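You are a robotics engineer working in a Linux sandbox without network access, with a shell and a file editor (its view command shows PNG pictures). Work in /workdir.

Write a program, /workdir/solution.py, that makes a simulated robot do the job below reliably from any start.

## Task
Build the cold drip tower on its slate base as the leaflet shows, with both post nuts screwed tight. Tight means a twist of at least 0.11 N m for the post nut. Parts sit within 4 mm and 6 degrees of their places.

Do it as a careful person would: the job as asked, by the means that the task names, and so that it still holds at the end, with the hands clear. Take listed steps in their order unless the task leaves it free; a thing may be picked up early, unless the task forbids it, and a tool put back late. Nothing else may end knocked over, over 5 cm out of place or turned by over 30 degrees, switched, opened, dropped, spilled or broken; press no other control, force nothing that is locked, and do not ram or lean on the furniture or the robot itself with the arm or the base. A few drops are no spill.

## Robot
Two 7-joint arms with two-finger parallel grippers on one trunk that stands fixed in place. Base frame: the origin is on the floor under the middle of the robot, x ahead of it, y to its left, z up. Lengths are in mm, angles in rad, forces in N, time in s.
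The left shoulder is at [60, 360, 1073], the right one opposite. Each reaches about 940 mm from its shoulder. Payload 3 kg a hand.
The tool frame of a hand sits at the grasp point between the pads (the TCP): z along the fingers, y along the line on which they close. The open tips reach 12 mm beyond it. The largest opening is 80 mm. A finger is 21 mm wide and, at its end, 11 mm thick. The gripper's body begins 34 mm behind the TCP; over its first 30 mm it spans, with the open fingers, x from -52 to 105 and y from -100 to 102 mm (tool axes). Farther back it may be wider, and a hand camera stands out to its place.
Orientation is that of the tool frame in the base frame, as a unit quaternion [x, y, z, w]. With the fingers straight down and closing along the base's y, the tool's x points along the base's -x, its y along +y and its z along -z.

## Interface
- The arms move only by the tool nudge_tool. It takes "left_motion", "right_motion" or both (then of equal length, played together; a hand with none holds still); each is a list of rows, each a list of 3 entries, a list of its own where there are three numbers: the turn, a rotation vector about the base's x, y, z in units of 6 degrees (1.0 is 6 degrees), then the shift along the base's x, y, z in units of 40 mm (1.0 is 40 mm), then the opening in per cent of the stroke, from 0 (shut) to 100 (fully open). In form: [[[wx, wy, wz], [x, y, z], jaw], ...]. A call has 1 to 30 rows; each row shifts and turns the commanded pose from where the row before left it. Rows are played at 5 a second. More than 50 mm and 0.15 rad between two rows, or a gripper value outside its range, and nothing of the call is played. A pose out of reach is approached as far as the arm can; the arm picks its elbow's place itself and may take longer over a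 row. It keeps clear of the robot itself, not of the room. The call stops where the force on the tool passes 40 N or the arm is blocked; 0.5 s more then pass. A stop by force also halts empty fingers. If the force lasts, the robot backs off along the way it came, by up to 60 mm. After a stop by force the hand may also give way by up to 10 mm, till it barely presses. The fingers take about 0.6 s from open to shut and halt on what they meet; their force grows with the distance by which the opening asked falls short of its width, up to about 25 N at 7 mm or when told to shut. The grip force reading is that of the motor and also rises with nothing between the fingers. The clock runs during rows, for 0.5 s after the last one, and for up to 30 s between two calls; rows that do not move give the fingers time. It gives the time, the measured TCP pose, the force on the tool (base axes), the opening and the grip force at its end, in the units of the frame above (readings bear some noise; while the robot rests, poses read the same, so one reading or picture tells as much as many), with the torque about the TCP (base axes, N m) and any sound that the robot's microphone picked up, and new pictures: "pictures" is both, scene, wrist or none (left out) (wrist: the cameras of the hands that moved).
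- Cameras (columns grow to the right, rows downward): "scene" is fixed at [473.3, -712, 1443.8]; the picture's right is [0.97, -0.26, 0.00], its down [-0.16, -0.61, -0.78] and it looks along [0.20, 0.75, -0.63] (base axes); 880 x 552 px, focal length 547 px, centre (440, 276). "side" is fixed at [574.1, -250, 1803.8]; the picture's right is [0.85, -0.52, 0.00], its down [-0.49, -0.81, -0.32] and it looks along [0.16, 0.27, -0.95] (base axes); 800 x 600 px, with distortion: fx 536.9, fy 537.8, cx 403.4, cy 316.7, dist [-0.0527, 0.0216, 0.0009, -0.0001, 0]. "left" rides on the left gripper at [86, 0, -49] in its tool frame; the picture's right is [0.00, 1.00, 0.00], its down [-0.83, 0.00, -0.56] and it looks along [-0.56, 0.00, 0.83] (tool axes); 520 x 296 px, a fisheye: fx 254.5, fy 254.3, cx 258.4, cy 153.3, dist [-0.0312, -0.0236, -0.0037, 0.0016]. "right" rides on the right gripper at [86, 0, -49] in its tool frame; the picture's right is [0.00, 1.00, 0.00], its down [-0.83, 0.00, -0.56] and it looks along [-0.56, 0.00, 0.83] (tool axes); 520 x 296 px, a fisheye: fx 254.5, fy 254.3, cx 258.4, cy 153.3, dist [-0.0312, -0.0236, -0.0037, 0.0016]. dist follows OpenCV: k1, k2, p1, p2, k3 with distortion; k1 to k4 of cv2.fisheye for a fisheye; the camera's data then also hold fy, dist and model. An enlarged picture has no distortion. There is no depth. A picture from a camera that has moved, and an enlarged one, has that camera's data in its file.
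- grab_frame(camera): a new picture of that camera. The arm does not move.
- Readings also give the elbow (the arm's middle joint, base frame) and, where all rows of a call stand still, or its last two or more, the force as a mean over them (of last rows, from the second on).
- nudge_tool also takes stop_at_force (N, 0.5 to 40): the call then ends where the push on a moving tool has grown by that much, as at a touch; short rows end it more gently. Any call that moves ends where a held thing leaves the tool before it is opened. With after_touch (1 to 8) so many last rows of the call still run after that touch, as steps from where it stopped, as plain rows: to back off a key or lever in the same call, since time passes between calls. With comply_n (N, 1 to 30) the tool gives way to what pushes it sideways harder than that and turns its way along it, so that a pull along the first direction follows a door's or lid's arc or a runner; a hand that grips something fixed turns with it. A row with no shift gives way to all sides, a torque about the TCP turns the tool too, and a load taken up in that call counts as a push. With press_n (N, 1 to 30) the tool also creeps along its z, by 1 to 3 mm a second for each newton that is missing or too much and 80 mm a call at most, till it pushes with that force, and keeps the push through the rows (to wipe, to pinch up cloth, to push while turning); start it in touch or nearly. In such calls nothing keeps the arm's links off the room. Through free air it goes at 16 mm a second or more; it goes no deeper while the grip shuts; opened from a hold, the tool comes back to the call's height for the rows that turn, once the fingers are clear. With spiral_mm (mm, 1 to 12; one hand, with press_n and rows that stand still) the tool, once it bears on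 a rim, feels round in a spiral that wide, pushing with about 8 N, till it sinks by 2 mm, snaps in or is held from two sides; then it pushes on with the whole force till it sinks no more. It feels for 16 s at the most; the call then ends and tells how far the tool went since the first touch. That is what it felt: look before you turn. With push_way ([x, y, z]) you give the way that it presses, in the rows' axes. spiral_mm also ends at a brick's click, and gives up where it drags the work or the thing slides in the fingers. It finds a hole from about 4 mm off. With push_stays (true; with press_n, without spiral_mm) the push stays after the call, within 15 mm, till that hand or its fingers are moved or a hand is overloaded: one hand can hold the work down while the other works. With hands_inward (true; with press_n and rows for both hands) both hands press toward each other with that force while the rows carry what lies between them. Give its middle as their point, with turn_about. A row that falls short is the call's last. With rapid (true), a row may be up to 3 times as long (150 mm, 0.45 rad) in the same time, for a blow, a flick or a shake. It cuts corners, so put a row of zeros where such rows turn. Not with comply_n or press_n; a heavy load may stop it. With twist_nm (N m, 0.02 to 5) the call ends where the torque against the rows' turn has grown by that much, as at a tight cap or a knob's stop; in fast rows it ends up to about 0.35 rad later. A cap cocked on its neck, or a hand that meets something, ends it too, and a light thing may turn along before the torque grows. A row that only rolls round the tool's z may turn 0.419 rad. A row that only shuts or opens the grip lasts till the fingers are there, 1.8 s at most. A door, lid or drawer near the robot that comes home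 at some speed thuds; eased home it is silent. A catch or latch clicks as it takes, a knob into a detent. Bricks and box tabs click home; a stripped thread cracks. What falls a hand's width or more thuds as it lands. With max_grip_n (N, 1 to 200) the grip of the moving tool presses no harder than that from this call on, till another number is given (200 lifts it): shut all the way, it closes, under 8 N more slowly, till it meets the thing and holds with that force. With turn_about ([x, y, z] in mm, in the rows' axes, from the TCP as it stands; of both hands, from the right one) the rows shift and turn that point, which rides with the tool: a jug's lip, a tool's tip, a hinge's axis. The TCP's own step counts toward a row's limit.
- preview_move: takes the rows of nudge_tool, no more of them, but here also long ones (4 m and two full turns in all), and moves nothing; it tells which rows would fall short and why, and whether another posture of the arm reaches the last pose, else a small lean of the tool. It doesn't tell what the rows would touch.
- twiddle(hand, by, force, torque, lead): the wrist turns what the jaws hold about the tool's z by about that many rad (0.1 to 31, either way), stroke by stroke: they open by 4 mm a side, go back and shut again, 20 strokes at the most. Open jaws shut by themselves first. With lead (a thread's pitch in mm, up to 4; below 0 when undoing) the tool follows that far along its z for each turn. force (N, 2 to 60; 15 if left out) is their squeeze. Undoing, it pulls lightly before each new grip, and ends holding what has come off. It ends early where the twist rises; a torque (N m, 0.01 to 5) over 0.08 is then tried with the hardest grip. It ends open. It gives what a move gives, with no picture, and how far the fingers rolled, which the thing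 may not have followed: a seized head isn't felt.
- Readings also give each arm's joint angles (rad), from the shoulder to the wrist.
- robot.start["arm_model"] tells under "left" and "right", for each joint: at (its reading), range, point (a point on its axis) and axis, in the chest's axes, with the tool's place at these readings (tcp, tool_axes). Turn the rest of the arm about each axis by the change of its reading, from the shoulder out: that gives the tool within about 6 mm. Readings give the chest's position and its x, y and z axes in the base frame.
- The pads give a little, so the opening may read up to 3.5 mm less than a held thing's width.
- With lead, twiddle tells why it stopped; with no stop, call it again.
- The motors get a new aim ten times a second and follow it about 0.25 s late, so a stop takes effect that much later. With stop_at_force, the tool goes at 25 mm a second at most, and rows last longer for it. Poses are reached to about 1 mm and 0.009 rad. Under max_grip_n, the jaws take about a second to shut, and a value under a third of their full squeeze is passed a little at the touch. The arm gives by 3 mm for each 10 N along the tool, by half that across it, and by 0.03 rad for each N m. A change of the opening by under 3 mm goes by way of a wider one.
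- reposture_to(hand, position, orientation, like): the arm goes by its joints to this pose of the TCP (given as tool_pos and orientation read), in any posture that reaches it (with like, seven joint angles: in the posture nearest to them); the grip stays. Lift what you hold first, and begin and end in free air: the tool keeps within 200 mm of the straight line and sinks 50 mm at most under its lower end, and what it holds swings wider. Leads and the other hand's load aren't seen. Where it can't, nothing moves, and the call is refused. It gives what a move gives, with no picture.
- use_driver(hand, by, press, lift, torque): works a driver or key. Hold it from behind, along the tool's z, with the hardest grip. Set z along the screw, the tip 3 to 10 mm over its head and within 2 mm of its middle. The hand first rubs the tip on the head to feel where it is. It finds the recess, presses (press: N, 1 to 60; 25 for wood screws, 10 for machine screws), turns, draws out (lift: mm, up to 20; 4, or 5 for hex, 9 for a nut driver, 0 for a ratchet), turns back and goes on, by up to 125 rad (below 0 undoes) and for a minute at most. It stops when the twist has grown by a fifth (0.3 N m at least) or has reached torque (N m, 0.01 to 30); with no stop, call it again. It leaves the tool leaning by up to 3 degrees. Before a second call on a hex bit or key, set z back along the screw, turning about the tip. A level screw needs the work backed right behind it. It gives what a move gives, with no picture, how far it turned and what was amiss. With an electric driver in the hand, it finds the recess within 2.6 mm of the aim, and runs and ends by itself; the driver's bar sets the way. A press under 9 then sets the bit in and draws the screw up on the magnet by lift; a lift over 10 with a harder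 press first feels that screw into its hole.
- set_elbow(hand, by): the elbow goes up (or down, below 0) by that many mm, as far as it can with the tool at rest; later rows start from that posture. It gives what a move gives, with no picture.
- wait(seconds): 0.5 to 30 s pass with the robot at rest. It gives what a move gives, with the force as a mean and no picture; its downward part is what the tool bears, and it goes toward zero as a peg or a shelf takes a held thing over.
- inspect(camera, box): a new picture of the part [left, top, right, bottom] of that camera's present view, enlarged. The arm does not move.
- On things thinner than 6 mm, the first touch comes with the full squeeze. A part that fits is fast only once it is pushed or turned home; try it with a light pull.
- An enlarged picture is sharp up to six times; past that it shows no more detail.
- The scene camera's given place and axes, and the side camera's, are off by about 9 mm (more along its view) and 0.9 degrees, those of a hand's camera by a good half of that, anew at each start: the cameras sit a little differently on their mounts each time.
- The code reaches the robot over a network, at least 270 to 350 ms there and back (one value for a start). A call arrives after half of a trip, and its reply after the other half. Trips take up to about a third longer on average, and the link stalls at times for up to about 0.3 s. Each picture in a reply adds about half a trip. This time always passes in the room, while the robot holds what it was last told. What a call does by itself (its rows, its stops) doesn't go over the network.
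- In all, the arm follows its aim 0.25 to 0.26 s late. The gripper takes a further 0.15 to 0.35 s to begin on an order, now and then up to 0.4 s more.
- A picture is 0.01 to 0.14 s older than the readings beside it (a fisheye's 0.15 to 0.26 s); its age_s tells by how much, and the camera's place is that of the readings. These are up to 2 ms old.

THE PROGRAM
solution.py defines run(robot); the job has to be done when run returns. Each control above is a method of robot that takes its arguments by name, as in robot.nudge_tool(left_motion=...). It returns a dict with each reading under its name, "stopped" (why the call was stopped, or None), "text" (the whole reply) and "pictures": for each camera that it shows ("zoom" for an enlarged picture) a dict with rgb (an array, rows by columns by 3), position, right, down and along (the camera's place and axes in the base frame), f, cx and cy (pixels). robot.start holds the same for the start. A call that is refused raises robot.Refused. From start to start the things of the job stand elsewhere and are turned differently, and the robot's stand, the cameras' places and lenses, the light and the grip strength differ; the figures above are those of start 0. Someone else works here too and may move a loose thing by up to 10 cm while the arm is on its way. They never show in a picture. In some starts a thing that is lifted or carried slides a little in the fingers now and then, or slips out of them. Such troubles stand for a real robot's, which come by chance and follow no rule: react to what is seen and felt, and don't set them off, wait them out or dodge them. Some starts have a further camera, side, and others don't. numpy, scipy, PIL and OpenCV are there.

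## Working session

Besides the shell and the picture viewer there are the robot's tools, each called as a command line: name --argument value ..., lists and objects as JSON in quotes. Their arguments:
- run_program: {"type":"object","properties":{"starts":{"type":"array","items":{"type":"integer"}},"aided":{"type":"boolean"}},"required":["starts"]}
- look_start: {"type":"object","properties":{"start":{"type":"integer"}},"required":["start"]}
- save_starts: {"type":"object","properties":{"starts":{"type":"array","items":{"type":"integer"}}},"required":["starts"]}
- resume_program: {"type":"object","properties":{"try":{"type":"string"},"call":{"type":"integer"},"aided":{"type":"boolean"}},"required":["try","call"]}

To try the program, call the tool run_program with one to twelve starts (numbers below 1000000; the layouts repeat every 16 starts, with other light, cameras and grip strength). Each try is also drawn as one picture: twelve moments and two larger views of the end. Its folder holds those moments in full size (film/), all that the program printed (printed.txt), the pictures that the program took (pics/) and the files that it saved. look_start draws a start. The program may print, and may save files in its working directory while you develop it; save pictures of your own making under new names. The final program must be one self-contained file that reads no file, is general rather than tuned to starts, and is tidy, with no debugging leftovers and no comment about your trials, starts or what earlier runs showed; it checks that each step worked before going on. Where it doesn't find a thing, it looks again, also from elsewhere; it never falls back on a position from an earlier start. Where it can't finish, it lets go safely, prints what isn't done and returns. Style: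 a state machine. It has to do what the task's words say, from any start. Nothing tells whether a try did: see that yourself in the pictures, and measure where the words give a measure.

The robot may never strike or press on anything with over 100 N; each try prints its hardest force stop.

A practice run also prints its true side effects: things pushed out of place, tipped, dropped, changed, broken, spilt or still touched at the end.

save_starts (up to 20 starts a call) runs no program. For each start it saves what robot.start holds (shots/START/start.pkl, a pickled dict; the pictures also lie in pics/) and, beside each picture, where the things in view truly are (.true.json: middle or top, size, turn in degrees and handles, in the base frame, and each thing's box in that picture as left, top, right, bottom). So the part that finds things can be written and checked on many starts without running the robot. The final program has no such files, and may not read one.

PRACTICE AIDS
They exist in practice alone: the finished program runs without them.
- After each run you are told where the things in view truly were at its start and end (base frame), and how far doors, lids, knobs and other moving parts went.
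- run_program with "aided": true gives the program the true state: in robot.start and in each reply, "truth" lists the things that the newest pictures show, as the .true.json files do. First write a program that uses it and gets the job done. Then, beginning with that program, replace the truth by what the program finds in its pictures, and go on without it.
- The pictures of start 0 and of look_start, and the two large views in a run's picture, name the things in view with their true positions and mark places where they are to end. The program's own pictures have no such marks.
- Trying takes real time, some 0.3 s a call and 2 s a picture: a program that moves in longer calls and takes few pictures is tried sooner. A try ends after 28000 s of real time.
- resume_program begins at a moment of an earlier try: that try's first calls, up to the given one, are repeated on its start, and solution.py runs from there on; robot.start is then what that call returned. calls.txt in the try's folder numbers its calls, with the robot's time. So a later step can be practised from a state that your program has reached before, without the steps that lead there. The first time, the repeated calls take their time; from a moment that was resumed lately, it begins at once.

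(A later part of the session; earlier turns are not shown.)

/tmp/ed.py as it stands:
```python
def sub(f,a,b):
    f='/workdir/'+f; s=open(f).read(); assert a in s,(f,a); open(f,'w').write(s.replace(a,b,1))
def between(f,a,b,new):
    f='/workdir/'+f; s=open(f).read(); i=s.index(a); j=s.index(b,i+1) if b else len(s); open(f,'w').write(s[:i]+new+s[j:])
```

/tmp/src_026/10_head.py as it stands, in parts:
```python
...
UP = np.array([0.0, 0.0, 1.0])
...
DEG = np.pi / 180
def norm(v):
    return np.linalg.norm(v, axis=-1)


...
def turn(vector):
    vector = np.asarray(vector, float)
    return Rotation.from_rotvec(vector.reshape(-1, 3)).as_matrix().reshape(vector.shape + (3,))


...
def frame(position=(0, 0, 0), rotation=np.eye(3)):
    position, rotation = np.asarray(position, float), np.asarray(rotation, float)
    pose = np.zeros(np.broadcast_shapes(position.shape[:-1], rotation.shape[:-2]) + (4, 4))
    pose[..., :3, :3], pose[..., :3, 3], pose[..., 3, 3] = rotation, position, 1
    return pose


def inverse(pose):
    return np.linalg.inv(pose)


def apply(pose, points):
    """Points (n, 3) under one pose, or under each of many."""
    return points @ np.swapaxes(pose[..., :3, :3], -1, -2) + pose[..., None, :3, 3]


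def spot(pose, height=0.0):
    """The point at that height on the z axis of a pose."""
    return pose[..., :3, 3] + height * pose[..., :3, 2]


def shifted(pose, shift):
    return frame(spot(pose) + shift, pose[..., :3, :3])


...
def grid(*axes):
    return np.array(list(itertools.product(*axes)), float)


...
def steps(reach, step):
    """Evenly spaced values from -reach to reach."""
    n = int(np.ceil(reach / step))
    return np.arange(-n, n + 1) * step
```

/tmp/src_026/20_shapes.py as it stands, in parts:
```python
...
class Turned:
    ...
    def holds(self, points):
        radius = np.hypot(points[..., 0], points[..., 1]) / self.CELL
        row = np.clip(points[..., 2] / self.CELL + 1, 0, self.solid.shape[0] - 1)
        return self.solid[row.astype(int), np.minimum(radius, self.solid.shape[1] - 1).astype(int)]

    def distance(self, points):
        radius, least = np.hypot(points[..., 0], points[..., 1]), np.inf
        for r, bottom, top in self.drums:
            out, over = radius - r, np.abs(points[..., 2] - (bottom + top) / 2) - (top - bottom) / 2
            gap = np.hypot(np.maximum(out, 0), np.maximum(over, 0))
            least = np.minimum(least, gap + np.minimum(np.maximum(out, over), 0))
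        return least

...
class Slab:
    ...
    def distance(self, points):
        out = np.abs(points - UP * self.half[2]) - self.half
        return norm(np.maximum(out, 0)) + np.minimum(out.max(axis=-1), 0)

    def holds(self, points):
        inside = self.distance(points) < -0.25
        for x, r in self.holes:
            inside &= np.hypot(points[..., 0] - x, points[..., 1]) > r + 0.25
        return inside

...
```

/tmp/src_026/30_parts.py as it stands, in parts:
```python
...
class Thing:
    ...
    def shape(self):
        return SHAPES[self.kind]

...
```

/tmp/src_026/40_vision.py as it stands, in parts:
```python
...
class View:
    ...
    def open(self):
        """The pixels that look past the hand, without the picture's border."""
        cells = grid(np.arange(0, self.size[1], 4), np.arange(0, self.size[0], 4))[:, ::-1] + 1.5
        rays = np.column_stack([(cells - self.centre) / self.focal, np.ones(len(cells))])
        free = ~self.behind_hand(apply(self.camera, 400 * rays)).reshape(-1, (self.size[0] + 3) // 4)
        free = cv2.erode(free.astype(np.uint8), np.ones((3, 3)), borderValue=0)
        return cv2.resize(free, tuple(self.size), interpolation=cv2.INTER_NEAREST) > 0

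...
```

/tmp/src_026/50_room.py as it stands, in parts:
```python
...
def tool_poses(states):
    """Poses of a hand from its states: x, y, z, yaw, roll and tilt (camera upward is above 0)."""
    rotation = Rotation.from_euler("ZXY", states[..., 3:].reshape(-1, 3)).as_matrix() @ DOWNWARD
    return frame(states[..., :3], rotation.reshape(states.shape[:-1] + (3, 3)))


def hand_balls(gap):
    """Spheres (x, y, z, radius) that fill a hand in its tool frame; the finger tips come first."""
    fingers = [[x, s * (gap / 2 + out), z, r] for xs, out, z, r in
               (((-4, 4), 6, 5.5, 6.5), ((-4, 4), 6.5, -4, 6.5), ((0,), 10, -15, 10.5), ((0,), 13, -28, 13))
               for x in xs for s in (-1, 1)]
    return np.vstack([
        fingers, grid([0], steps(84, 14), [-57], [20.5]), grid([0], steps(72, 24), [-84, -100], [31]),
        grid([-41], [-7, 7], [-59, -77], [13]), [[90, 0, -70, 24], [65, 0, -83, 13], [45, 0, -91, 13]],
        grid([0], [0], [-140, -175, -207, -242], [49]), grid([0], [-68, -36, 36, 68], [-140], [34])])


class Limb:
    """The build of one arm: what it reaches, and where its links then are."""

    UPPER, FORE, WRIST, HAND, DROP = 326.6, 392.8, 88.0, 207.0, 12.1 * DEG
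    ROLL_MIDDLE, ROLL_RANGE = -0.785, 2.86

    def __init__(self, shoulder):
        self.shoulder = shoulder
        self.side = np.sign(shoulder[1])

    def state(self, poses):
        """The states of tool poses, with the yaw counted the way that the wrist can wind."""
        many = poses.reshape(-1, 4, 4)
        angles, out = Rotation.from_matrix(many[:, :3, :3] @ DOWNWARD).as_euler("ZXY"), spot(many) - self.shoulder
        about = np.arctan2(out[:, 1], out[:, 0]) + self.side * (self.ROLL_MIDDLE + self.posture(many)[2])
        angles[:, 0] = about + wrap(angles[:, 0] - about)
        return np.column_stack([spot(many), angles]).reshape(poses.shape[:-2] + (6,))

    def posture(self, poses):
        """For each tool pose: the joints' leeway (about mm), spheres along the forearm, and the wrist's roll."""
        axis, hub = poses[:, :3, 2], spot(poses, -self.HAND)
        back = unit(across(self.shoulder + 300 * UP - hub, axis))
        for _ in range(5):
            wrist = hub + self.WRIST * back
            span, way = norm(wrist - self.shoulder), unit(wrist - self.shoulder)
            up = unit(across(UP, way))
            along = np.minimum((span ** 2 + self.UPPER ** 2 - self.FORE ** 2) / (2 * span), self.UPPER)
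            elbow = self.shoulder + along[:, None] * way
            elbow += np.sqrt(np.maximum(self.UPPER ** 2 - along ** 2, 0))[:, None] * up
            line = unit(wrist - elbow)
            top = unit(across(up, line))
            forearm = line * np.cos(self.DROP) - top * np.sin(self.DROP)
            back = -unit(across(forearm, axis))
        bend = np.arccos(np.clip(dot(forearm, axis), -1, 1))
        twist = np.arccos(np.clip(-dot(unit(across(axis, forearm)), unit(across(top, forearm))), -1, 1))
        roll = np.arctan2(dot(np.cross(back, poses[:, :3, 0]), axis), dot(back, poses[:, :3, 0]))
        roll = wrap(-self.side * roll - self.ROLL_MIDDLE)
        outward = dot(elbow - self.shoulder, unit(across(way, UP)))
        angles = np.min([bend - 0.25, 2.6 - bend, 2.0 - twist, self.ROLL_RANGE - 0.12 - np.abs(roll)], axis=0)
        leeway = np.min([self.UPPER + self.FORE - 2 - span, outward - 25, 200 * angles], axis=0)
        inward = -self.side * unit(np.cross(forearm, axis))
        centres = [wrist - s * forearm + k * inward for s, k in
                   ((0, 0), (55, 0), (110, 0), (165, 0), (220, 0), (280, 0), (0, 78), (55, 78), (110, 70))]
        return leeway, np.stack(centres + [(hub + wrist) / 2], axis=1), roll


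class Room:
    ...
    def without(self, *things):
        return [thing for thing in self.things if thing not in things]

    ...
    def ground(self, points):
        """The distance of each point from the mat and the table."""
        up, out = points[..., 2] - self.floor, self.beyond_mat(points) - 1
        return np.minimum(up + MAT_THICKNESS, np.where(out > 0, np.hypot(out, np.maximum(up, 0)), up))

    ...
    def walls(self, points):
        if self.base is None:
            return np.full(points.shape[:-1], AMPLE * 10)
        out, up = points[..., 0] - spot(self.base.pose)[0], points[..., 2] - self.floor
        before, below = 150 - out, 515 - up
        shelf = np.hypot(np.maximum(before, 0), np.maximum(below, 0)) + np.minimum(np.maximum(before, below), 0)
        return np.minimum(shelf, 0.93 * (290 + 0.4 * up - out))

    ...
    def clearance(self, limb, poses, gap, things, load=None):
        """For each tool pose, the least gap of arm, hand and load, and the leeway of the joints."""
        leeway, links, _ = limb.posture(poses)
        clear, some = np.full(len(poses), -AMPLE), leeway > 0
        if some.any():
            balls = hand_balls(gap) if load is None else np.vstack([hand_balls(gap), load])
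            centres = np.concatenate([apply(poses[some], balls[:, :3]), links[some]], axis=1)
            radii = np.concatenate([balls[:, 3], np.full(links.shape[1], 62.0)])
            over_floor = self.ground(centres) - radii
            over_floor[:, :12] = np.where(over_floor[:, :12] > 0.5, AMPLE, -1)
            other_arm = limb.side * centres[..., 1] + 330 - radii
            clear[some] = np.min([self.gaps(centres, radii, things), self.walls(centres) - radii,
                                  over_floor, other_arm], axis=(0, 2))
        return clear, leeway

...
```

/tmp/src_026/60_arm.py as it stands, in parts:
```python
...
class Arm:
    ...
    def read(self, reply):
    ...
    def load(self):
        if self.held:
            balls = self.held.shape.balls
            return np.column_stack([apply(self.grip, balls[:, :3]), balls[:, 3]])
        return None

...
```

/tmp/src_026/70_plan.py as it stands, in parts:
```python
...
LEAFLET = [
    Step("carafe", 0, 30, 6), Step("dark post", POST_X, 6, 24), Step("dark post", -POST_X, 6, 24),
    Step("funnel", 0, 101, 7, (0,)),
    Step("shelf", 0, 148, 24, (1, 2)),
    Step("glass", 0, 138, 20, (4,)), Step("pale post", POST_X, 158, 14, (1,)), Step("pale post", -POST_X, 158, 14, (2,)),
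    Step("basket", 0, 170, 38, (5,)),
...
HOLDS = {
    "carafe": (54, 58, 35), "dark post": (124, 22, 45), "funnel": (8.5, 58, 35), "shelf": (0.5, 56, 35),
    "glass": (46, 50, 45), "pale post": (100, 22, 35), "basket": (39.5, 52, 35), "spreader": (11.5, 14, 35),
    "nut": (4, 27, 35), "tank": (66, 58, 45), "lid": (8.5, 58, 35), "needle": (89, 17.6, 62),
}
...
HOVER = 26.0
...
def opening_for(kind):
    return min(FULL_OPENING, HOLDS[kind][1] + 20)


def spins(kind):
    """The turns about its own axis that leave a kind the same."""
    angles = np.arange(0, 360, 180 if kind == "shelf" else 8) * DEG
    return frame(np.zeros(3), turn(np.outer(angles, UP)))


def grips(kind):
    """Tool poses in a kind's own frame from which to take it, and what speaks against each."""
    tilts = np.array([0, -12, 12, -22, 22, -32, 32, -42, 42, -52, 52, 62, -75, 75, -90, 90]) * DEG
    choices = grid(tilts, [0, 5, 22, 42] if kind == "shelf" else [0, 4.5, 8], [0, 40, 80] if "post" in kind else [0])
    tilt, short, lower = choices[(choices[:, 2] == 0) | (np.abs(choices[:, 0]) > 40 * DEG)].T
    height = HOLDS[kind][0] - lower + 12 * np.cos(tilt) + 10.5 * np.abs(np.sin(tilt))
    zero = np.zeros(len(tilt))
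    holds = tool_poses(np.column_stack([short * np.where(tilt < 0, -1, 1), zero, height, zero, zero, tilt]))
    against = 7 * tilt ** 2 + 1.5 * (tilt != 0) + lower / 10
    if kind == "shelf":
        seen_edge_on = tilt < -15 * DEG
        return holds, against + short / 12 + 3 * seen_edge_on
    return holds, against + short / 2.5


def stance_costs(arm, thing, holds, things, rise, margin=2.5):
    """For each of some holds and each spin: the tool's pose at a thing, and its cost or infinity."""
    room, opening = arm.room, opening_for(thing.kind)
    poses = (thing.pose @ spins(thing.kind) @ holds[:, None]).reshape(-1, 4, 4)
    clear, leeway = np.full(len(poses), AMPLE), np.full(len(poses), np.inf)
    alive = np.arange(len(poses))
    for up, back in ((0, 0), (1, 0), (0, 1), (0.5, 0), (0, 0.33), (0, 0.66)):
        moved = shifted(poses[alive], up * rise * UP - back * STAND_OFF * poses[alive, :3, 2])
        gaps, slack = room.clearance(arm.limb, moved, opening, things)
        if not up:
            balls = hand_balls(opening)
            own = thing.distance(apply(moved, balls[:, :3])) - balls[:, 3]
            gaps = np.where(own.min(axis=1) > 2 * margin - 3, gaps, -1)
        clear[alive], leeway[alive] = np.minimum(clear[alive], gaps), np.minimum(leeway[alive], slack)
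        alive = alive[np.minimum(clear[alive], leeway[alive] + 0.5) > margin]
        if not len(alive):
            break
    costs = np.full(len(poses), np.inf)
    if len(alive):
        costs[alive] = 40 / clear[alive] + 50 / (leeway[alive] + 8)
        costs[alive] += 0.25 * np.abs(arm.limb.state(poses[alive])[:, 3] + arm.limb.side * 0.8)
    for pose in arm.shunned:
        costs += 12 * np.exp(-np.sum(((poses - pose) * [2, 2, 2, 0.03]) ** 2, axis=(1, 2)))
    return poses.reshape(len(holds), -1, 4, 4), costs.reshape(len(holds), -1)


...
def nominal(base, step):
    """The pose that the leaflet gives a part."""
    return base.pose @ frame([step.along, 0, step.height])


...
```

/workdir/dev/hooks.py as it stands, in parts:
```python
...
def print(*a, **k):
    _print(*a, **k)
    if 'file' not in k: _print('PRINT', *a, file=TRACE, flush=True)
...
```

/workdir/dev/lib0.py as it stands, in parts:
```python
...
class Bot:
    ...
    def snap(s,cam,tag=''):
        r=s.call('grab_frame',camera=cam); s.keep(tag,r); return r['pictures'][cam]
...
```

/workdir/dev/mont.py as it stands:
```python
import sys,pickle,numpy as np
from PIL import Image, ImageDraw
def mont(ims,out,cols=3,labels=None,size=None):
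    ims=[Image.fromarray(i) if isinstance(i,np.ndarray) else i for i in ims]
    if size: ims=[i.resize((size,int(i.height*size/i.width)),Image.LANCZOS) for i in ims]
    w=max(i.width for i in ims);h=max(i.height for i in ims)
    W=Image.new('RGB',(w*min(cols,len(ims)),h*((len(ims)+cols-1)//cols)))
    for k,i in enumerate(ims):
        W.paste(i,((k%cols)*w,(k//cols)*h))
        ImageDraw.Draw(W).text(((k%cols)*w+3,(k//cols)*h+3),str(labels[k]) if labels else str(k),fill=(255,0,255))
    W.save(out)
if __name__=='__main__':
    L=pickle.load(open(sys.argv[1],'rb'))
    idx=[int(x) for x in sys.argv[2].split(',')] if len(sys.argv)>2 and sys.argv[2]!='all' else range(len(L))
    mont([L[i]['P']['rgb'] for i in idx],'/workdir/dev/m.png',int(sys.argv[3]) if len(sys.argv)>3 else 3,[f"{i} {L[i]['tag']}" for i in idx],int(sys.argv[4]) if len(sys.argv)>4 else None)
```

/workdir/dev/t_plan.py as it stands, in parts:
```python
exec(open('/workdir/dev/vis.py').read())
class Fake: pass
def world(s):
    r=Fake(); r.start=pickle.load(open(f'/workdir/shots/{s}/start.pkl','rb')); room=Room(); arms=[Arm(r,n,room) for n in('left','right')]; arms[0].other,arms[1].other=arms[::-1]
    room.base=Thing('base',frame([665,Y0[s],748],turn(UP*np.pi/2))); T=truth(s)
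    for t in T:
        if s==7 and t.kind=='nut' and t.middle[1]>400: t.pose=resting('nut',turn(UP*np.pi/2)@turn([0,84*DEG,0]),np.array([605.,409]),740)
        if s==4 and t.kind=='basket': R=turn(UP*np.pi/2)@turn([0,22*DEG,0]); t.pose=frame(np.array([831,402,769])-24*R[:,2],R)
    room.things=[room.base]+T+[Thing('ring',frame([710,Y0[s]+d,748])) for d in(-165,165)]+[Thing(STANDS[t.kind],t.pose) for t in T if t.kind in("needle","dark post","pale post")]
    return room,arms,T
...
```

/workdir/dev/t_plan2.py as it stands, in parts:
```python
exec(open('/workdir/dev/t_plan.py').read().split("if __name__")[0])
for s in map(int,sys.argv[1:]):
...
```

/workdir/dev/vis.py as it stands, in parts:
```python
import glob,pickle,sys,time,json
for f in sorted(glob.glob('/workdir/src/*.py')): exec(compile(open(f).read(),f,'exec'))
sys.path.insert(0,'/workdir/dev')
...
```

```bash
cd /workdir
python3 - <<'E'
exec(open('/tmp/ed.py').read())
between('src/50_room.py',"    return np.vstack([\n        fingers,","class Limb",'''    body = [grid([0], steps(53, 13.25), [-83.4], [49.5]), grid([0], [-84, -70, 70, 84], [-57], [20.5]),
            grid([0], [-72, 72], [-84, -100], [31]), grid([-41], [-7, 7], [-59, -77], [13])]
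    camera = [[90, 0, -70, 24], [65, 0, -83, 13]]
    wrist = [grid([0], steps(44, 22), [-130], [50]), grid([0], [-68, 68], [-140], [34]),
             grid([0], [0], [-165, -200, -242], [50])]
    return np.vstack([fingers, *body, camera, *wrist])


''')
sub('src/50_room.py',"    ROLL_MIDDLE, ROLL_RANGE = -0.785, 2.86\n","    ROLL_MIDDLE, ROLL_RANGE = -0.785, 2.86\n    LINK_RADII = [70] * 9 + [78]\n")
sub('src/50_room.py',"centres + [(hub + wrist) / 2]","centres + [(hub + wrist) / 2 - 18 * axis]")
sub('src/50_room.py',"np.full(links.shape[1], 62.0)","Limb.LINK_RADII")
E
(python3 dev/t_plan2.py 0 1 2 3 4 5 6 7 > /tmp/pa.txt 2>&1 & python3 dev/t_plan2.py 8 9 10 11 12 13 14 15 > /tmp/pb.txt 2>&1; wait); cat /tmp/pa.txt /tmp/pb.txt
```

```text
0 carL3 darL4 darR5 funR6 sheL10t-12 glaL4 palL3 palR3 basL6 sprR15t-12 *sheR23t52s42 sheR8t-12s5 nutR9t-22 nutL13t-22s8 tanR8t-32 lidR8t-22 neeR13t-22 18s
1 carL4 darL5 darR5 funL6 sheL9t-12 glaL4 palL3 palR3 *basL7t-22 basL6 sprR15t-12 sheR33t52s42 nutL8t-22 nutR7 tanR8t-32 lidL8t-12 neeL13t-22 31s
2 *glaR14t42 carL3 darL5 darR5 funL7 sheR11 glaR5 palL3 palR3 basL6 sprR15t-12 sheL16t22s22 nutL6 nutR11 tanR4 lidR7 neeR13t-22 29s
3 carL4 darL4 darR5 funL7 sheR11t-12s5 glaL5 palL3 palR3 basL6 sprR14t-12 sheL15t22s42 nutL6 nutL7 tanR6t-22 lidL8 neeR13t-22 22s
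4 carL3 darL4 darR5 funL7 sheL10t-12 glaL5 palL3 palR3 basL7 sprR15t-12 sheR15t22s42 nutL7 nutR6 tanR5 lidL8 neeR13t-22 17s
5 carL3 darL5 darR5 funL8 sheR10 glaL10t-22 palL3 palR3 basL6 sprR14t-12 sheL16t22s22 nutL6 nutR7 tanR6t-22 lidR11 neeR13t-22 19s
6 carL4 darL5 darR5 funR6 STUCK 10s
7 *basL10t32 *nutR10t22 carL5 darL4 darR5 funL7 sheR11t-12s5 glaL5 palL3 palR3 basL6 sprR20t42s4 sheL15t22s42 nutL12t-42 nutR6 tanL5 lidR8t-22 neeR13t-22 32s
8 *sheR18t32s42 carR4 darL5t-12 darR5 funL12 sheR6 glaL6t-12 palL4 palR3 basL16s4 sprR16t-12 sheR6t-12 nutL10t-22 nutR9t-22 tanR8t-22 lidR9t-12 neeR13t-22 21s
9 carL4 darL5 darR5 funL13t-12 sheR12s22 glaL5 palL3 palR3 basL7 sprR14t-12 sheL16t22s22 nutL7 nutR11t-12 tanR8t-32 lidR8t-12 neeR13t-22 25s
10 *nutL8t12 carL4 darL5 darR5 funL7 sheR12s22 glaL6 palL3 palR3 basL9 sprR16t-12 sheL16t22s22 nutL6 nutR15t42 tanR8t-32 lidR8 neeR13t-22 27s
11 carL3 darL5 darR5 funR7 sheR8 glaL15t-32s4 palL3 palR3 basR6 sprR16t-12 sheL19t32s42 nutL6 nutL9t-22 tanR3 lidR10t22 neeR13t-22 20s
12 carL4 darL5 darR5 funL7 sheL9t-12 glaL8t-22 palL3 palR3 basL6 sprR16t-12 sheR17t-12s42 nutL8t-12 nutR9t-22 tanL5 lidL6 neeL13t-22 17s
13 *nutL9t12 carL3 darL5 darR5 funL6 sheR9t-12 glaL8t-22 palL3 palR3 basR6 sprR15t-12 sheL16t-32s5 nutL6 nutL18t42 tanR4 lidR14t42 neeR13t-22 31s
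14 carL4 darL4 darR5 funR6 sheL10t-12 STUCK 13s
15 carL3 darL5 darR5 funR5 sheR9t-12 glaL5 palL3 palR3 *basL7t22 basL6 sprR21t42s4 sheL16t22s22 nutL8t22 nutR8t-22 tanR6t-22 lidR20s8 neeR13t-22 42s
```

```bash
cd /workdir; cat dev/t_plan.py | head -20; mkdir -p /tmp/old/dev; sed 's#/workdir/src#/tmp/src_026#' dev/vis.py > /tmp/old/dev/vis.py; sed 's#/workdir/dev/vis.py#/tmp/old/dev/vis.py#' dev/t_plan.py > /tmp/old/dev/t_plan.py; sed 's#/workdir/dev/t_plan.py#/tmp/old/dev/t_plan.py#' dev/t_plan2.py > /tmp/old/dev/t_plan2.py; (python3 /tmp/old/dev/t_plan2.py 6 0 1 7 > /tmp/oa.txt 2>&1 & python3 /tmp/old/dev/t_plan2.py 14 13 15 8 > /tmp/ob.txt 2>&1; wait); cat /tmp/oa.txt /tmp/ob.txt
```

```text
exec(open('/workdir/dev/vis.py').read())
class Fake: pass
def world(s):
    r=Fake(); r.start=pickle.load(open(f'/workdir/shots/{s}/start.pkl','rb')); room=Room(); arms=[Arm(r,n,room) for n in('left','right')]; arms[0].other,arms[1].other=arms[::-1]
    room.base=Thing('base',frame([665,Y0[s],748],turn(UP*np.pi/2))); T=truth(s)
    for t in T:
        if s==7 and t.kind=='nut' and t.middle[1]>400: t.pose=resting('nut',turn(UP*np.pi/2)@turn([0,84*DEG,0]),np.array([605.,409]),740)
        if s==4 and t.kind=='basket': R=turn(UP*np.pi/2)@turn([0,22*DEG,0]); t.pose=frame(np.array([831,402,769])-24*R[:,2],R)
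    room.things=[room.base]+T+[Thing('ring',frame([710,Y0[s]+d,748])) for d in(-165,165)]+[Thing(STANDS[t.kind],t.pose) for t in T if t.kind in("needle","dark post","pale post")]
    return room,arms,T
if __name__=='__main__':
  for s in map(int,sys.argv[1:]):
    room,arms,loose=world(s); out=[]; t0=time.time()
    for st in LEAFLET:
        tg=nominal(room.base,st); C=[t for t in loose if t.kind==st.kind]
        J=[j for j in(plan(arms,t,tg,st,room.things) for t in C) if j]
        if J:
            j=min(J,key=lambda j:j.cost); t=j.thing; g=inverse(t.pose)@j.pick
            tl=np.degrees(np.arccos(min(1,-g[2,2])))*np.sign(g[2,0]); sh=norm(g[:2,3])
            out.append(f"{st.kind[:3]}{j.arm.name[0].upper()}{j.cost:.0f}"+(f"t{tl:.0f}" if abs(tl)>1 else '')+(f"s{sh:.0f}" if sh>1 else ''))
6 carL4 darL5 darR4 funR6 sheR11s42 glaL6 palL3 palR3 basL6 sprR12t-12 sheL18t32s42 nutL9t-22 nutR10t-22 tanR8t-32 lidR8 neeR13t-22 24s
0 carL3 darL4 darR4 funR6 sheL10t-12 glaL4 palL3 palR3 basL5 sprR11t-12 sheR25t52s42 nutR9t-22 nutL13t-22s8 tanR7t-32 lidR8t-22 neeR13t-22 22s
1 carL4 darL4 darR4 funL6 sheL7 glaL4 palL3 palR3 *basL7t-22 basL6 sprR11t-12 sheR26t52s42 nutL8t-12 nutR7 tanR7t-32 lidL8 neeL13t-22 26s
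7 *basL10t32 carL4 darL4 darR4 funL7 sheR11t-12s5 glaL4 palL3 palR3 basL6 sprR16t-22 sheL14t22s22 nutL12t-42 nutR8 tanL4 lidR8t-22 neeR13t-22 23s
14 carL4 darL4 darR4 funR6 sheL10t-12 STUCK 12s
13 *nutL8t12 carL3 darL4 darR4 funL6 sheR8 glaL8t-22 palL3 palR3 basR5 sprR11t12 sheL16t-32s5 nutL6 nutL15t-32 tanR4 lidR9 neeR13t-22 28s
15 carL3 darL4 darR4 funR5 sheR8 glaL5 palL3 palR3 basL11t-12 sprR15t-22 sheL14t-12s42 nutL8t22 nutR8t-22 tanR6t-12 lidR9 neeR13t-22 16s
8 carR4 darL5t-12 darR4 funL9 sheR21t32s42 glaR5 palL4 palR3 basL8t-12 sprR12t-12 sheR13t22s42 nutL10t-22 nutR9t-22 tanR7t-22 lidR7 neeR13t-22 23s
```

```bash
cd /workdir; cat > dev/t_why.py <<'E'
"""usage: t_why.py layout kind nbuilt: the best stances at a part and what limits them"""
exec(open('/workdir/dev/t_plan.py').read().split("if __name__")[0])
s=int(sys.argv[1]); kind=sys.argv[2]; nb=int(sys.argv[3])
room,arms,loose=world(s); seated={}
for t in loose:
    if t.kind=='shelf': room.things.append(Thing('shelf rest',shifted(t.pose,-10*UP)))
for a in arms: a.aim=a.tool=a.rest
for st in LEAFLET[:nb]:
    t=min((t for t in loose if t.kind==st.kind and t not in seated.values()),key=lambda t:norm(t.middle-spot(nominal(room.base,st)))); t.pose=nominal(room.base,st); seated[st]=t
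def limit(arm,pose,op,things):
    lee,links,_=arm.limb.posture(pose[None]); b=hand_balls(op); C=np.vstack([apply(pose,b[:,:3]),links[0]]); R=np.concatenate([b[:,3],Limb.LINK_RADII])
    o=[(t.distance(C)-R,t.kind) for t in things]+[(room.walls(C)-R,'wall'),(np.where(np.arange(len(C))<12,99,room.ground(C)-R),'floor')]
    d,k=min(o,key=lambda o:o[0].min()); i=d.argmin()
    return round(d[i],1),k,(b[i].round().tolist() if i<len(b) else f'link{i-len(b)}'),round(lee[0])
for t in loose:
    if t.kind!=kind or t in seated.values(): continue
    print(kind,t.middle); holds,ag=grips(kind); op=opening_for(kind); others=room.without(t); out=[]
    for arm in arms:
        P=(t.pose@spins(kind)@holds[:,None]).reshape(-1,4,4); cl=np.full(len(P),99.); le=cl.copy()
        for up,back in((0,0),(1,0),(0,1),(0,.5)):
            M=shifted(P,up*HOLDS[kind][2]*UP-back*60*P[:,:3,2]); c,l=room.clearance(arm.limb,M,op,others); cl=np.minimum(cl,c); le=np.minimum(le,l)
        n=len(spins(kind)); val=np.minimum(cl,le)
        for h in range(len(holds)):
            k=h*n+val[h*n:(h+1)*n].argmax(); out.append((val[k],arm,holds[h],P[k]))
    for v,arm,g,p in sorted(out,key=lambda o:-o[0])[:6]:
        L=min((limit(arm,shifted(p,up*HOLDS[kind][2]*UP-back*60*p[:3,2]),op,others)+((up,back),) for up,back in((0,0),(1,0),(0,1),(0,.5))),key=lambda l:min(l[0],l[3]))
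        pl=stance_costs(arm,Thing(kind,nominal(room.base,next(st for st in LEAFLET if st.kind==kind and st not in seated))),g[None],others,HOVER+20)[1].min()
        print('  ',round(v,1),arm.name,'tilt',round(np.degrees(np.arctan2(g[2,0],-g[2,2]))),'short',round(norm(g[:2,3])),'yaw',round(arm.limb.state(p)[3]/DEG),L,'place',round(pl,1))
E
python3 dev/t_why.py 14 glass 5; python3 dev/t_why.py 14 glass 0; python3 dev/t_why.py 6 shelf 4; python3 dev/t_why.py 6 shelf 0; python3 - <<'E'
import pickle
for s in (0,1,2,6,14): 
    st=pickle.load(open(f'/workdir/shots/{s}/start.pkl','rb')); print(s,st['chest position'],st['arm_model']['left']['point'][0])
E
```

```text
glass [914.  63. 783.]
   -40.0 left tilt -22 short 0 yaw -38 (np.float64(20.0), 'dark post', 'link7', -38, (0, 0)) place 1.9
   -40.0 left tilt -22 short 4 yaw -46 (np.float64(20.5), 'wall', [0.0, 84.0, -57.0, 20.0], -38, (0, 0)) place 1.9
   -40.0 left tilt -22 short 8 yaw -46 (np.float64(22.8), 'wall', [0.0, 84.0, -57.0, 20.0], -35, (0, 0)) place 1.9
   -40.0 left tilt 22 short 0 yaw -222 (np.float64(22.5), 'wall', [0.0, -84.0, -57.0, 20.0], -40, (0, 0)) place 2.2
   -40.0 left tilt 22 short 4 yaw -222 (np.float64(22.9), 'dark post', 'link7', -36, (0, 0)) place 2.2
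   -40.0 left tilt 22 short 8 yaw -222 (np.float64(22.0), 'dark post', 'link7', -33, (0, 0)) place 2.2
glass [914.  63. 783.]
   0.6 left tilt 42 short 8 yaw -182 (np.float64(37.5), 'base', 'link6', 1, (0, 0)) place 1.8
   -40.0 left tilt -22 short 0 yaw -38 (np.float64(25.3), 'wall', [-4.0, 41.0, 6.0, 6.0], -38, (0, 0)) place 1.6
   -40.0 left tilt -22 short 4 yaw -46 (np.float64(20.5), 'wall', [0.0, 84.0, -57.0, 20.0], -38, (0, 0)) place 1.6
   -40.0 left tilt -22 short 8 yaw -46 (np.float64(22.8), 'wall', [0.0, 84.0, -57.0, 20.0], -35, (0, 0)) place 1.6
   -40.0 left tilt 22 short 0 yaw -222 (np.float64(22.5), 'wall', [0.0, -84.0, -57.0, 20.0], -40, (0, 0)) place 1.8
   -40.0 left tilt 22 short 4 yaw -222 (np.float64(25.6), 'wall', [0.0, -84.0, -57.0, 20.0], -36, (0, 0)) place 1.8
shelf [825.  35. 763.]
   3.0 left tilt 22 short 42 yaw 90 (np.float64(9.3), 'glass', [-41.0, 7.0, -77.0, 13.0], 3, (0, 0)) place 4.1
   2.2 left tilt 32 short 22 yaw 90 (np.float64(14.3), 'glass', [0.0, 26.0, -83.0, 50.0], 2, (0, 0)) place 5.0
   0.1 left tilt 42 short 5 yaw 90 (np.float64(2.2), 'pale post', 'link9', 0, (0, 0)) place inf
   -3.0 left tilt 32 short 42 yaw 90 (np.float64(-3.0), 'glass', [0.0, 26.0, -83.0, 50.0], 7, (0, 0)) place 4.1
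   -4.5 left tilt 42 short 22 yaw 90 (np.float64(-4.5), 'pale post', 'link9', 4, (0, 0)) place 9.4
   -17.5 left tilt 42 short 42 yaw 90 (np.float64(-17.5), 'glass', [0.0, 26.0, -83.0, 50.0], 7, (0, 0)) place 5.8
shelf [ 825. -215.  763.]
   0.3 right tilt -12 short 42 yaw -90 (np.float64(14.2), 'shelf rest', [4.0, 44.0, 6.0, 6.0], 0, (0, 0)) place 2.4
   0.3 right tilt 12 short 42 yaw 90 (np.float64(14.2), 'shelf rest', [-4.0, -44.0, 6.0, 6.0], 0, (0, 0)) place 2.4
   -1.3 right tilt 0 short 42 yaw 90 (np.float64(-1.3), 'tank', [0.0, 53.0, -83.0, 50.0], 11, (0, 0)) place 2.0
   -3.7 right tilt -12 short 22 yaw -90 (np.float64(-3.7), 'tank', [0.0, -53.0, -83.0, 50.0], 6, (0, 0)) place 2.0
   -3.7 right tilt 12 short 22 yaw 90 (np.float64(-3.7), 'tank', [0.0, 53.0, -83.0, 50.0], 6, (0, 0)) place 2.2
   -8.1 right tilt -42 short 42 yaw 90 (np.float64(-8.1), 'tank', [0.0, 53.0, -83.0, 50.0], 21, (0, 0)) place 5.3
shelf [825.  35. 763.]
   3.0 left tilt 22 short 42 yaw 90 (np.float64(9.3), 'glass', [-41.0, 7.0, -77.0, 13.0], 3, (0, 0)) place 3.0
   2.2 left tilt 32 short 22 yaw 90 (np.float64(9.9), 'dark post', 'link9', 2, (0, 0)) place 2.3
   -3.0 left tilt 32 short 42 yaw 90 (np.float64(-3.0), 'glass', [0.0, 26.0, -83.0, 50.0], 7, (0, 0)) place 2.2
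   -8.3 left tilt 42 short 5 yaw 90 (np.float64(-8.3), 'dark post', 'link9', 0, (0, 0)) place 2.1
   -17.1 left tilt 42 short 22 yaw 90 (np.float64(-17.1), 'dark post', 'link9', 4, (0, 0)) place 2.1
   -22.1 left tilt -42 short 5 yaw -90 (np.float64(-22.1), 'glass', [90.0, 0.0, -70.0, 24.0], 15, (0, 1)) place 1.7
shelf [ 825. -215.  763.]
   0.3 right tilt -12 short 42 yaw -90 (np.float64(14.2), 'shelf rest', [4.0, 44.0, 6.0, 6.0], 0, (0, 0)) place 1.7
   0.3 right tilt 12 short 42 yaw 90 (np.float64(14.2), 'shelf rest', [-4.0, -44.0, 6.0, 6.0], 0, (0, 0)) place 1.7
   -1.3 right tilt 0 short 42 yaw 90 (np.float64(-1.3), 'tank', [0.0, 53.0, -83.0, 50.0], 11, (0, 0)) place 1.6
   -3.7 right tilt -12 short 22 yaw -90 (np.float64(-3.7), 'tank', [0.0, -53.0, -83.0, 50.0], 6, (0, 0)) place 1.7
   -3.7 right tilt 12 short 22 yaw 90 (np.float64(-3.7), 'tank', [0.0, 53.0, -83.0, 50.0], 6, (0, 0)) place 1.7
   -18.4 right tilt 32 short 42 yaw -90 (np.float64(-18.4), 'tank', [0.0, -53.0, -83.0, 50.0], 27, (0, 0)) place 2.0
0 [-0.0, -0.0, 1073.0] [60.0, 360.0, 0.0]
1 [-0.1, -0.1, 1072.9] [60.0, 360.0, 0.0]
2 [0.0, -0.1, 1072.9] [60.0, 360.0, 0.0]
6 [0.1, -0.1, 1072.9] [60.0, 360.0, 0.0]
14 [0.1, 0.1, 1073.2] [60.0, 360.0, 0.0]
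```

```bash
cd /workdir; grep -n -A12 "approach glass" runs/025_start30/trace.txt | head -14 | cut -c1-260; python3 - <<'E'
exec(open('/workdir/dev/vis.py').read())
S=pickle.load(open('/workdir/runs/025_start30/snap.pkl','rb'))
s=S[min(S)]; pick=s['job'][4]; limb=Limb(np.array([60.,360,1073])); t=Thing(*s['things'][s['job'][0]])
print(t.middle,pick,limb.posture(pick[None])[0], inverse(t.pose)@pick)
g=Thing('glass',frame([914,63,748]))
for short in (4.5,8,11):
  for tilt in (38,42,45,47,49,52,55):
    a=tilt*DEG; h=46+12*np.cos(a)+10.5*np.sin(a)
    H=tool_poses(np.array([[short,0,h,0,0,a]]))[0]
    sp=frame(np.zeros(3),turn(np.outer(np.arange(0,360,1)*DEG,UP)))
    P=g.pose@sp@H; l=limb.posture(P)[0]; k=l.argmax()
    print(short,tilt,round(l[k],1),'yaw',round(limb.state(P[k])[3]/DEG),'width>0:',(l>0).sum(),'>2:',(l>2).sum())
E
```

```text
23:approach glass #80 t=276.9 cpu=220 left cost=31 step=None from=[914.4  62.5 783.3] tilt=-42
24-    v35 glass share=0.69 credit=0.67 d=[-0.1 -0.3  0.3] at=[914.4  62.3 748.6] lean=[-0. -0.]
25-    #85 nudge_tool {'stop_at_force': 6} p=[903.9, 69.8, 815.8] F=[-0.1, -1.0, 0.2] M=[0.01, 0.03, 0.0] gap=69.7 
26-grasp glass #85 t=306.2 cpu=221
27-    v36 glass share=0.73 credit=0.71 d=[ 0.3 -0.  -0.2] at=[914.7  62.2 748.4] lean=[-0.  0.]
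28-    #87 nudge_tool {'stop_at_force': 6} p=[906.4, 67.4, 809.4] F=[0.2, -0.1, 0.1] M=[-0.01, 0.03, 0.02] gap=69.7 
29-lift glass #88 t=313.3 cpu=221
30-    #89 nudge_tool {'stop_at_force': 15} p=[908.4, 68.3, 854.3] F=[-1.1, 0.5, -1.4] M=[0.02, -0.04, 0.02] gap=48.5 
31-    v37 glass share=0.71 credit=0.69 d=[-0.7 -0.8 -0.2] at=[915.9  62.1 793.2] lean=[-0.1 -0. ]
32-    v37 glass share=0.70 credit=0.67 d=[-0.3  0.2 -0. ] at=[915.5  62.3 793.3] lean=[ 0.1 -0.2]
33-carry glass #90 t=317.3 cpu=222
34-    #91 nudge_tool {} p=[712.1, -146.3, 858.1] F=[-0.1, 0.3, -0.3] M=[-0.02, -0.03, -0.01] gap=48.5 Q [0.051, 1.368, 0.984, 1.014, -0.297, 0.84, -1.283] ypr=[-101.5   -0.1  -42.4]
35-    #92 nudge_tool {} p=[712.3, -145.4, 855.9] F=[0.8, 0.1, -1.6] M=[-0.01, -0.02, 0.0] gap=48.5 Q [0.049, 1.37, 0.984, 1.014, -0.297, 0.838, -1.286] ypr=[-101.5   -0.1  -42.4]
--
[914.45  62.51 783.35] [[ -0.6    0.58   0.54 907.95]
 [  0.43   0.81  -0.39  67.17]
 [ -0.67   0.    -0.74 810.29]
 [  0.     0.     0.     1.  ]] [0.46] [[ 0.46  0.79 -0.41  4.93]
 [ 0.59 -0.62 -0.53  6.3 ]
 [-0.67  0.   -0.74 61.94]
 [ 0.    0.    0.    1.  ]]
4.5 38 -2.2 yaw -199 width>0: 0 >2: 0
4.5 42 1.6 yaw -199 width>0: 19 >2: 0
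4.5 45 1.8 yaw -190 width>0: 7 >2: 0
4.5 47 0.8 yaw -187 width>0: 4 >2: 0
4.5 49 -1.0 yaw -188 width>0: 0 >2: 0
4.5 52 -2.4 yaw 132 width>0: 0 >2: 0
4.5 55 -2.7 yaw -169 width>0: 0 >2: 0
8 38 1.2 yaw -199 width>0: 19 >2: 0
8 42 4.5 yaw -204 width>0: 26 >2: 21
8 45 3.7 yaw -187 width>0: 11 >2: 5
8 47 2.8 yaw -185 width>0: 9 >2: 3
8 49 1.0 yaw -185 width>0: 6 >2: 0
8 52 -2.6 yaw 128 width>0: 0 >2: 0
8 55 -2.3 yaw 127 width>0: 0 >2: 0
11 38 4.2 yaw -199 width>0: 26 >2: 21
11 42 6.1 yaw -190 width>0: 21 >2: 14
11 45 5.3 yaw -185 width>0: 14 >2: 9
11 47 4.4 yaw -183 width>0: 13 >2: 8
11 49 3.1 yaw -182 width>0: 12 >2: 6
11 52 0.2 yaw -176 width>0: 7 >2: 0
11 55 -1.7 yaw -173 width>0: 0 >2: 0
```

```bash
cd /workdir; python3 - <<'E'
exec(open('/tmp/ed.py').read())
sub('src/50_room.py',"self.UPPER + self.FORE - 2 - span","self.UPPER + self.FORE - span")
sub('src/70_plan.py',"alive = alive[np.minimum(clear[alive], leeway[alive] + 0.5) > margin]","alive = alive[(clear[alive] > margin) & (leeway[alive] > 0)]")
sub('src/70_plan.py',"50 / (leeway[alive] + 8)","50 / (leeway[alive] + 6)")
sub('src/70_plan.py',"else [0, 4.5, 8], [0, 40, 80]","else [0, 4.5, 8, 10], [0, 40, 80]")
E
python3 dev/t_why.py 7 spreader 9; python3 dev/t_why.py 15 spreader 9; python3 dev/t_why.py 15 lid 14;  python3 dev/t_why.py 13 lid 14; python3 dev/t_why.py 1 shelf 10; python3 dev/t_why.py 14 glass 0
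```

```text
spreader [ 912.   -285.    758.95]
   19.2 right tilt -22 short 10 yaw 2 (np.float64(21.5), 'post stand', [90.0, 0.0, -70.0, 24.0], 19, (0, 0)) place inf
   19.2 right tilt 32 short 0 yaw 162 (np.float64(19.2), 'needle', 'link7', 20, (0, 0)) place inf
   18.9 right tilt 22 short 10 yaw 186 (np.float64(18.9), 'wall', [90.0, 0.0, -70.0, 24.0], 19, (0, 0)) place inf
   18.6 right tilt 32 short 4 yaw 154 (np.float64(19.3), 'needle', 'link7', 19, (0, 0)) place inf
   18.3 right tilt 32 short 8 yaw 154 (np.float64(18.3), 'needle', 'link7', 21, (0, 0)) place inf
   17.8 right tilt 32 short 10 yaw 154 (np.float64(17.8), 'needle', 'link7', 23, (0, 0)) place 14.3
spreader [ 911.   -332.    758.95]
   22.9 right tilt -22 short 10 yaw 2 (np.float64(23.2), 'post stand', [90.0, 0.0, -70.0, 24.0], 23, (0, 0)) place inf
   20.9 right tilt -22 short 8 yaw 2 (np.float64(22.2), 'post stand', [90.0, 0.0, -70.0, 24.0], 21, (0, 0)) place inf
   19.8 right tilt 22 short 10 yaw 186 (np.float64(19.8), 'wall', [90.0, 0.0, -70.0, 24.0], 23, (0, 0)) place inf
   18.0 right tilt 22 short 8 yaw 186 (np.float64(18.0), 'wall', [90.0, 0.0, -70.0, 24.0], 21, (0, 0)) place inf
   17.5 right tilt -22 short 4 yaw 2 (np.float64(20.7), 'post stand', [90.0, 0.0, -70.0, 24.0], 17, (0, 0)) place inf
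   16.4 right tilt 42 short 4 yaw -134 (np.float64(16.4), 'post stand', [-41.0, -7.0, -59.0, 13.0], 17, (0, 0)) place 8.4
lid [ 631. -227.  757.]
   3.7 right tilt 0 short 8 yaw 90 (np.float64(3.7), 'needle', [0.0, 26.0, -83.0, 50.0], 44, (0, 0)) place 4.6
   3.6 right tilt 0 short 10 yaw 90 (np.float64(3.6), 'ring', [-4.0, -45.0, 6.0, 6.0], 45, (0, 0)) place 4.6
   1.6 right tilt 0 short 4 yaw 42 (np.float64(1.6), 'needle', [65.0, 0.0, -83.0, 13.0], 45, (0, 0)) place 4.6
   -1.0 right tilt -12 short 0 yaw -70 (np.float64(-1.0), 'shelf', [0.0, 0.0, -242.0, 50.0], 23, (0, 0.5)) place 3.8
   -1.4 right tilt 42 short 10 yaw -22 (np.float64(-1.4), 'needle stand', [4.0, -45.0, 6.0, 6.0], 68, (0, 0)) place 3.8
   -1.8 right tilt 0 short 0 yaw 82 (np.float64(-1.8), 'needle', [65.0, 0.0, -83.0, 13.0], 44, (0, 0)) place 4.4
lid [ 598. -219.  757.]
   17.2 right tilt 32 short 8 yaw 154 (np.float64(17.2), 'base', [0.0, -52.0, -28.0, 13.0], 20, (0, 0)) place 3.9
   17.2 right tilt 32 short 10 yaw 154 (np.float64(17.2), 'base', [0.0, -52.0, -28.0, 13.0], 21, (0, 0)) place 3.8
   15.7 right tilt 42 short 10 yaw 154 (np.float64(16.1), 'base', [0.0, -52.0, -28.0, 13.0], 16, (0, 0)) place 3.8
   15.6 right tilt 42 short 8 yaw 154 (np.float64(15.8), 'base', [0.0, -52.0, -28.0, 13.0], 16, (0, 0)) place 3.9
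   14.7 right tilt 32 short 4 yaw 154 (np.float64(14.7), 'needle stand', [4.0, 45.0, 6.0, 6.0], 20, (0, 0)) place 4.0
   14.6 right tilt 42 short 4 yaw 146 (np.float64(14.6), 'base', [0.0, -52.0, -28.0, 13.0], 53, (0, 0)) place 3.9
shelf [825. -65. 763.]
   6.7 right tilt 52 short 42 yaw -90 (np.float64(6.7), 'tank', [0.0, -84.0, -57.0, 20.0], 12, (0, 0)) place 13.2
   3.9 right tilt 62 short 42 yaw -90 (np.float64(3.9), 'floor', [-41.0, -7.0, -59.0, 13.0], 7, (0, 0)) place inf
   1.2 right tilt 42 short 42 yaw -90 (np.float64(1.2), 'tank', [0.0, -84.0, -57.0, 20.0], 14, (0, 0)) place 5.9
   -4.7 right tilt 62 short 22 yaw -90 (np.float64(-4.7), 'tank', [0.0, -84.0, -57.0, 20.0], 5, (0, 0)) place inf
   -4.8 right tilt -32 short 42 yaw 90 (np.float64(-4.8), 'tank', [0.0, 84.0, -57.0, 20.0], 14, (0, 0)) place 3.5
   -4.8 right tilt 32 short 42 yaw -90 (np.float64(-4.8), 'tank', [0.0, -84.0, -57.0, 20.0], 14, (0, 0)) place 4.4
glass [914.  63. 783.]
   3.4 left tilt -42 short 10 yaw -38 (np.float64(9.7), 'shelf', [90.0, 0.0, -70.0, 24.0], 3, (0, 0)) place 1.6
   2.9 left tilt 42 short 10 yaw -182 (np.float64(46.4), 'carafe', 'link6', 3, (0, 1)) place 1.8
   2.6 left tilt 42 short 8 yaw -182 (np.float64(37.5), 'base', 'link6', 3, (0, 0)) place 1.8
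   1.9 left tilt -42 short 8 yaw -38 (np.float64(9.7), 'shelf', [90.0, 0.0, -70.0, 24.0], 2, (0, 0)) place 1.6
   0.9 left tilt 52 short 10 yaw -174 (np.float64(13.3), 'carafe', 'link7', 1, (0, 0)) place 1.8
   -9.7 left tilt -52 short 10 yaw 2 (np.float64(-9.7), 'shelf', [90.0, 0.0, -70.0, 24.0], 1, (0, 0)) place 1.5
```

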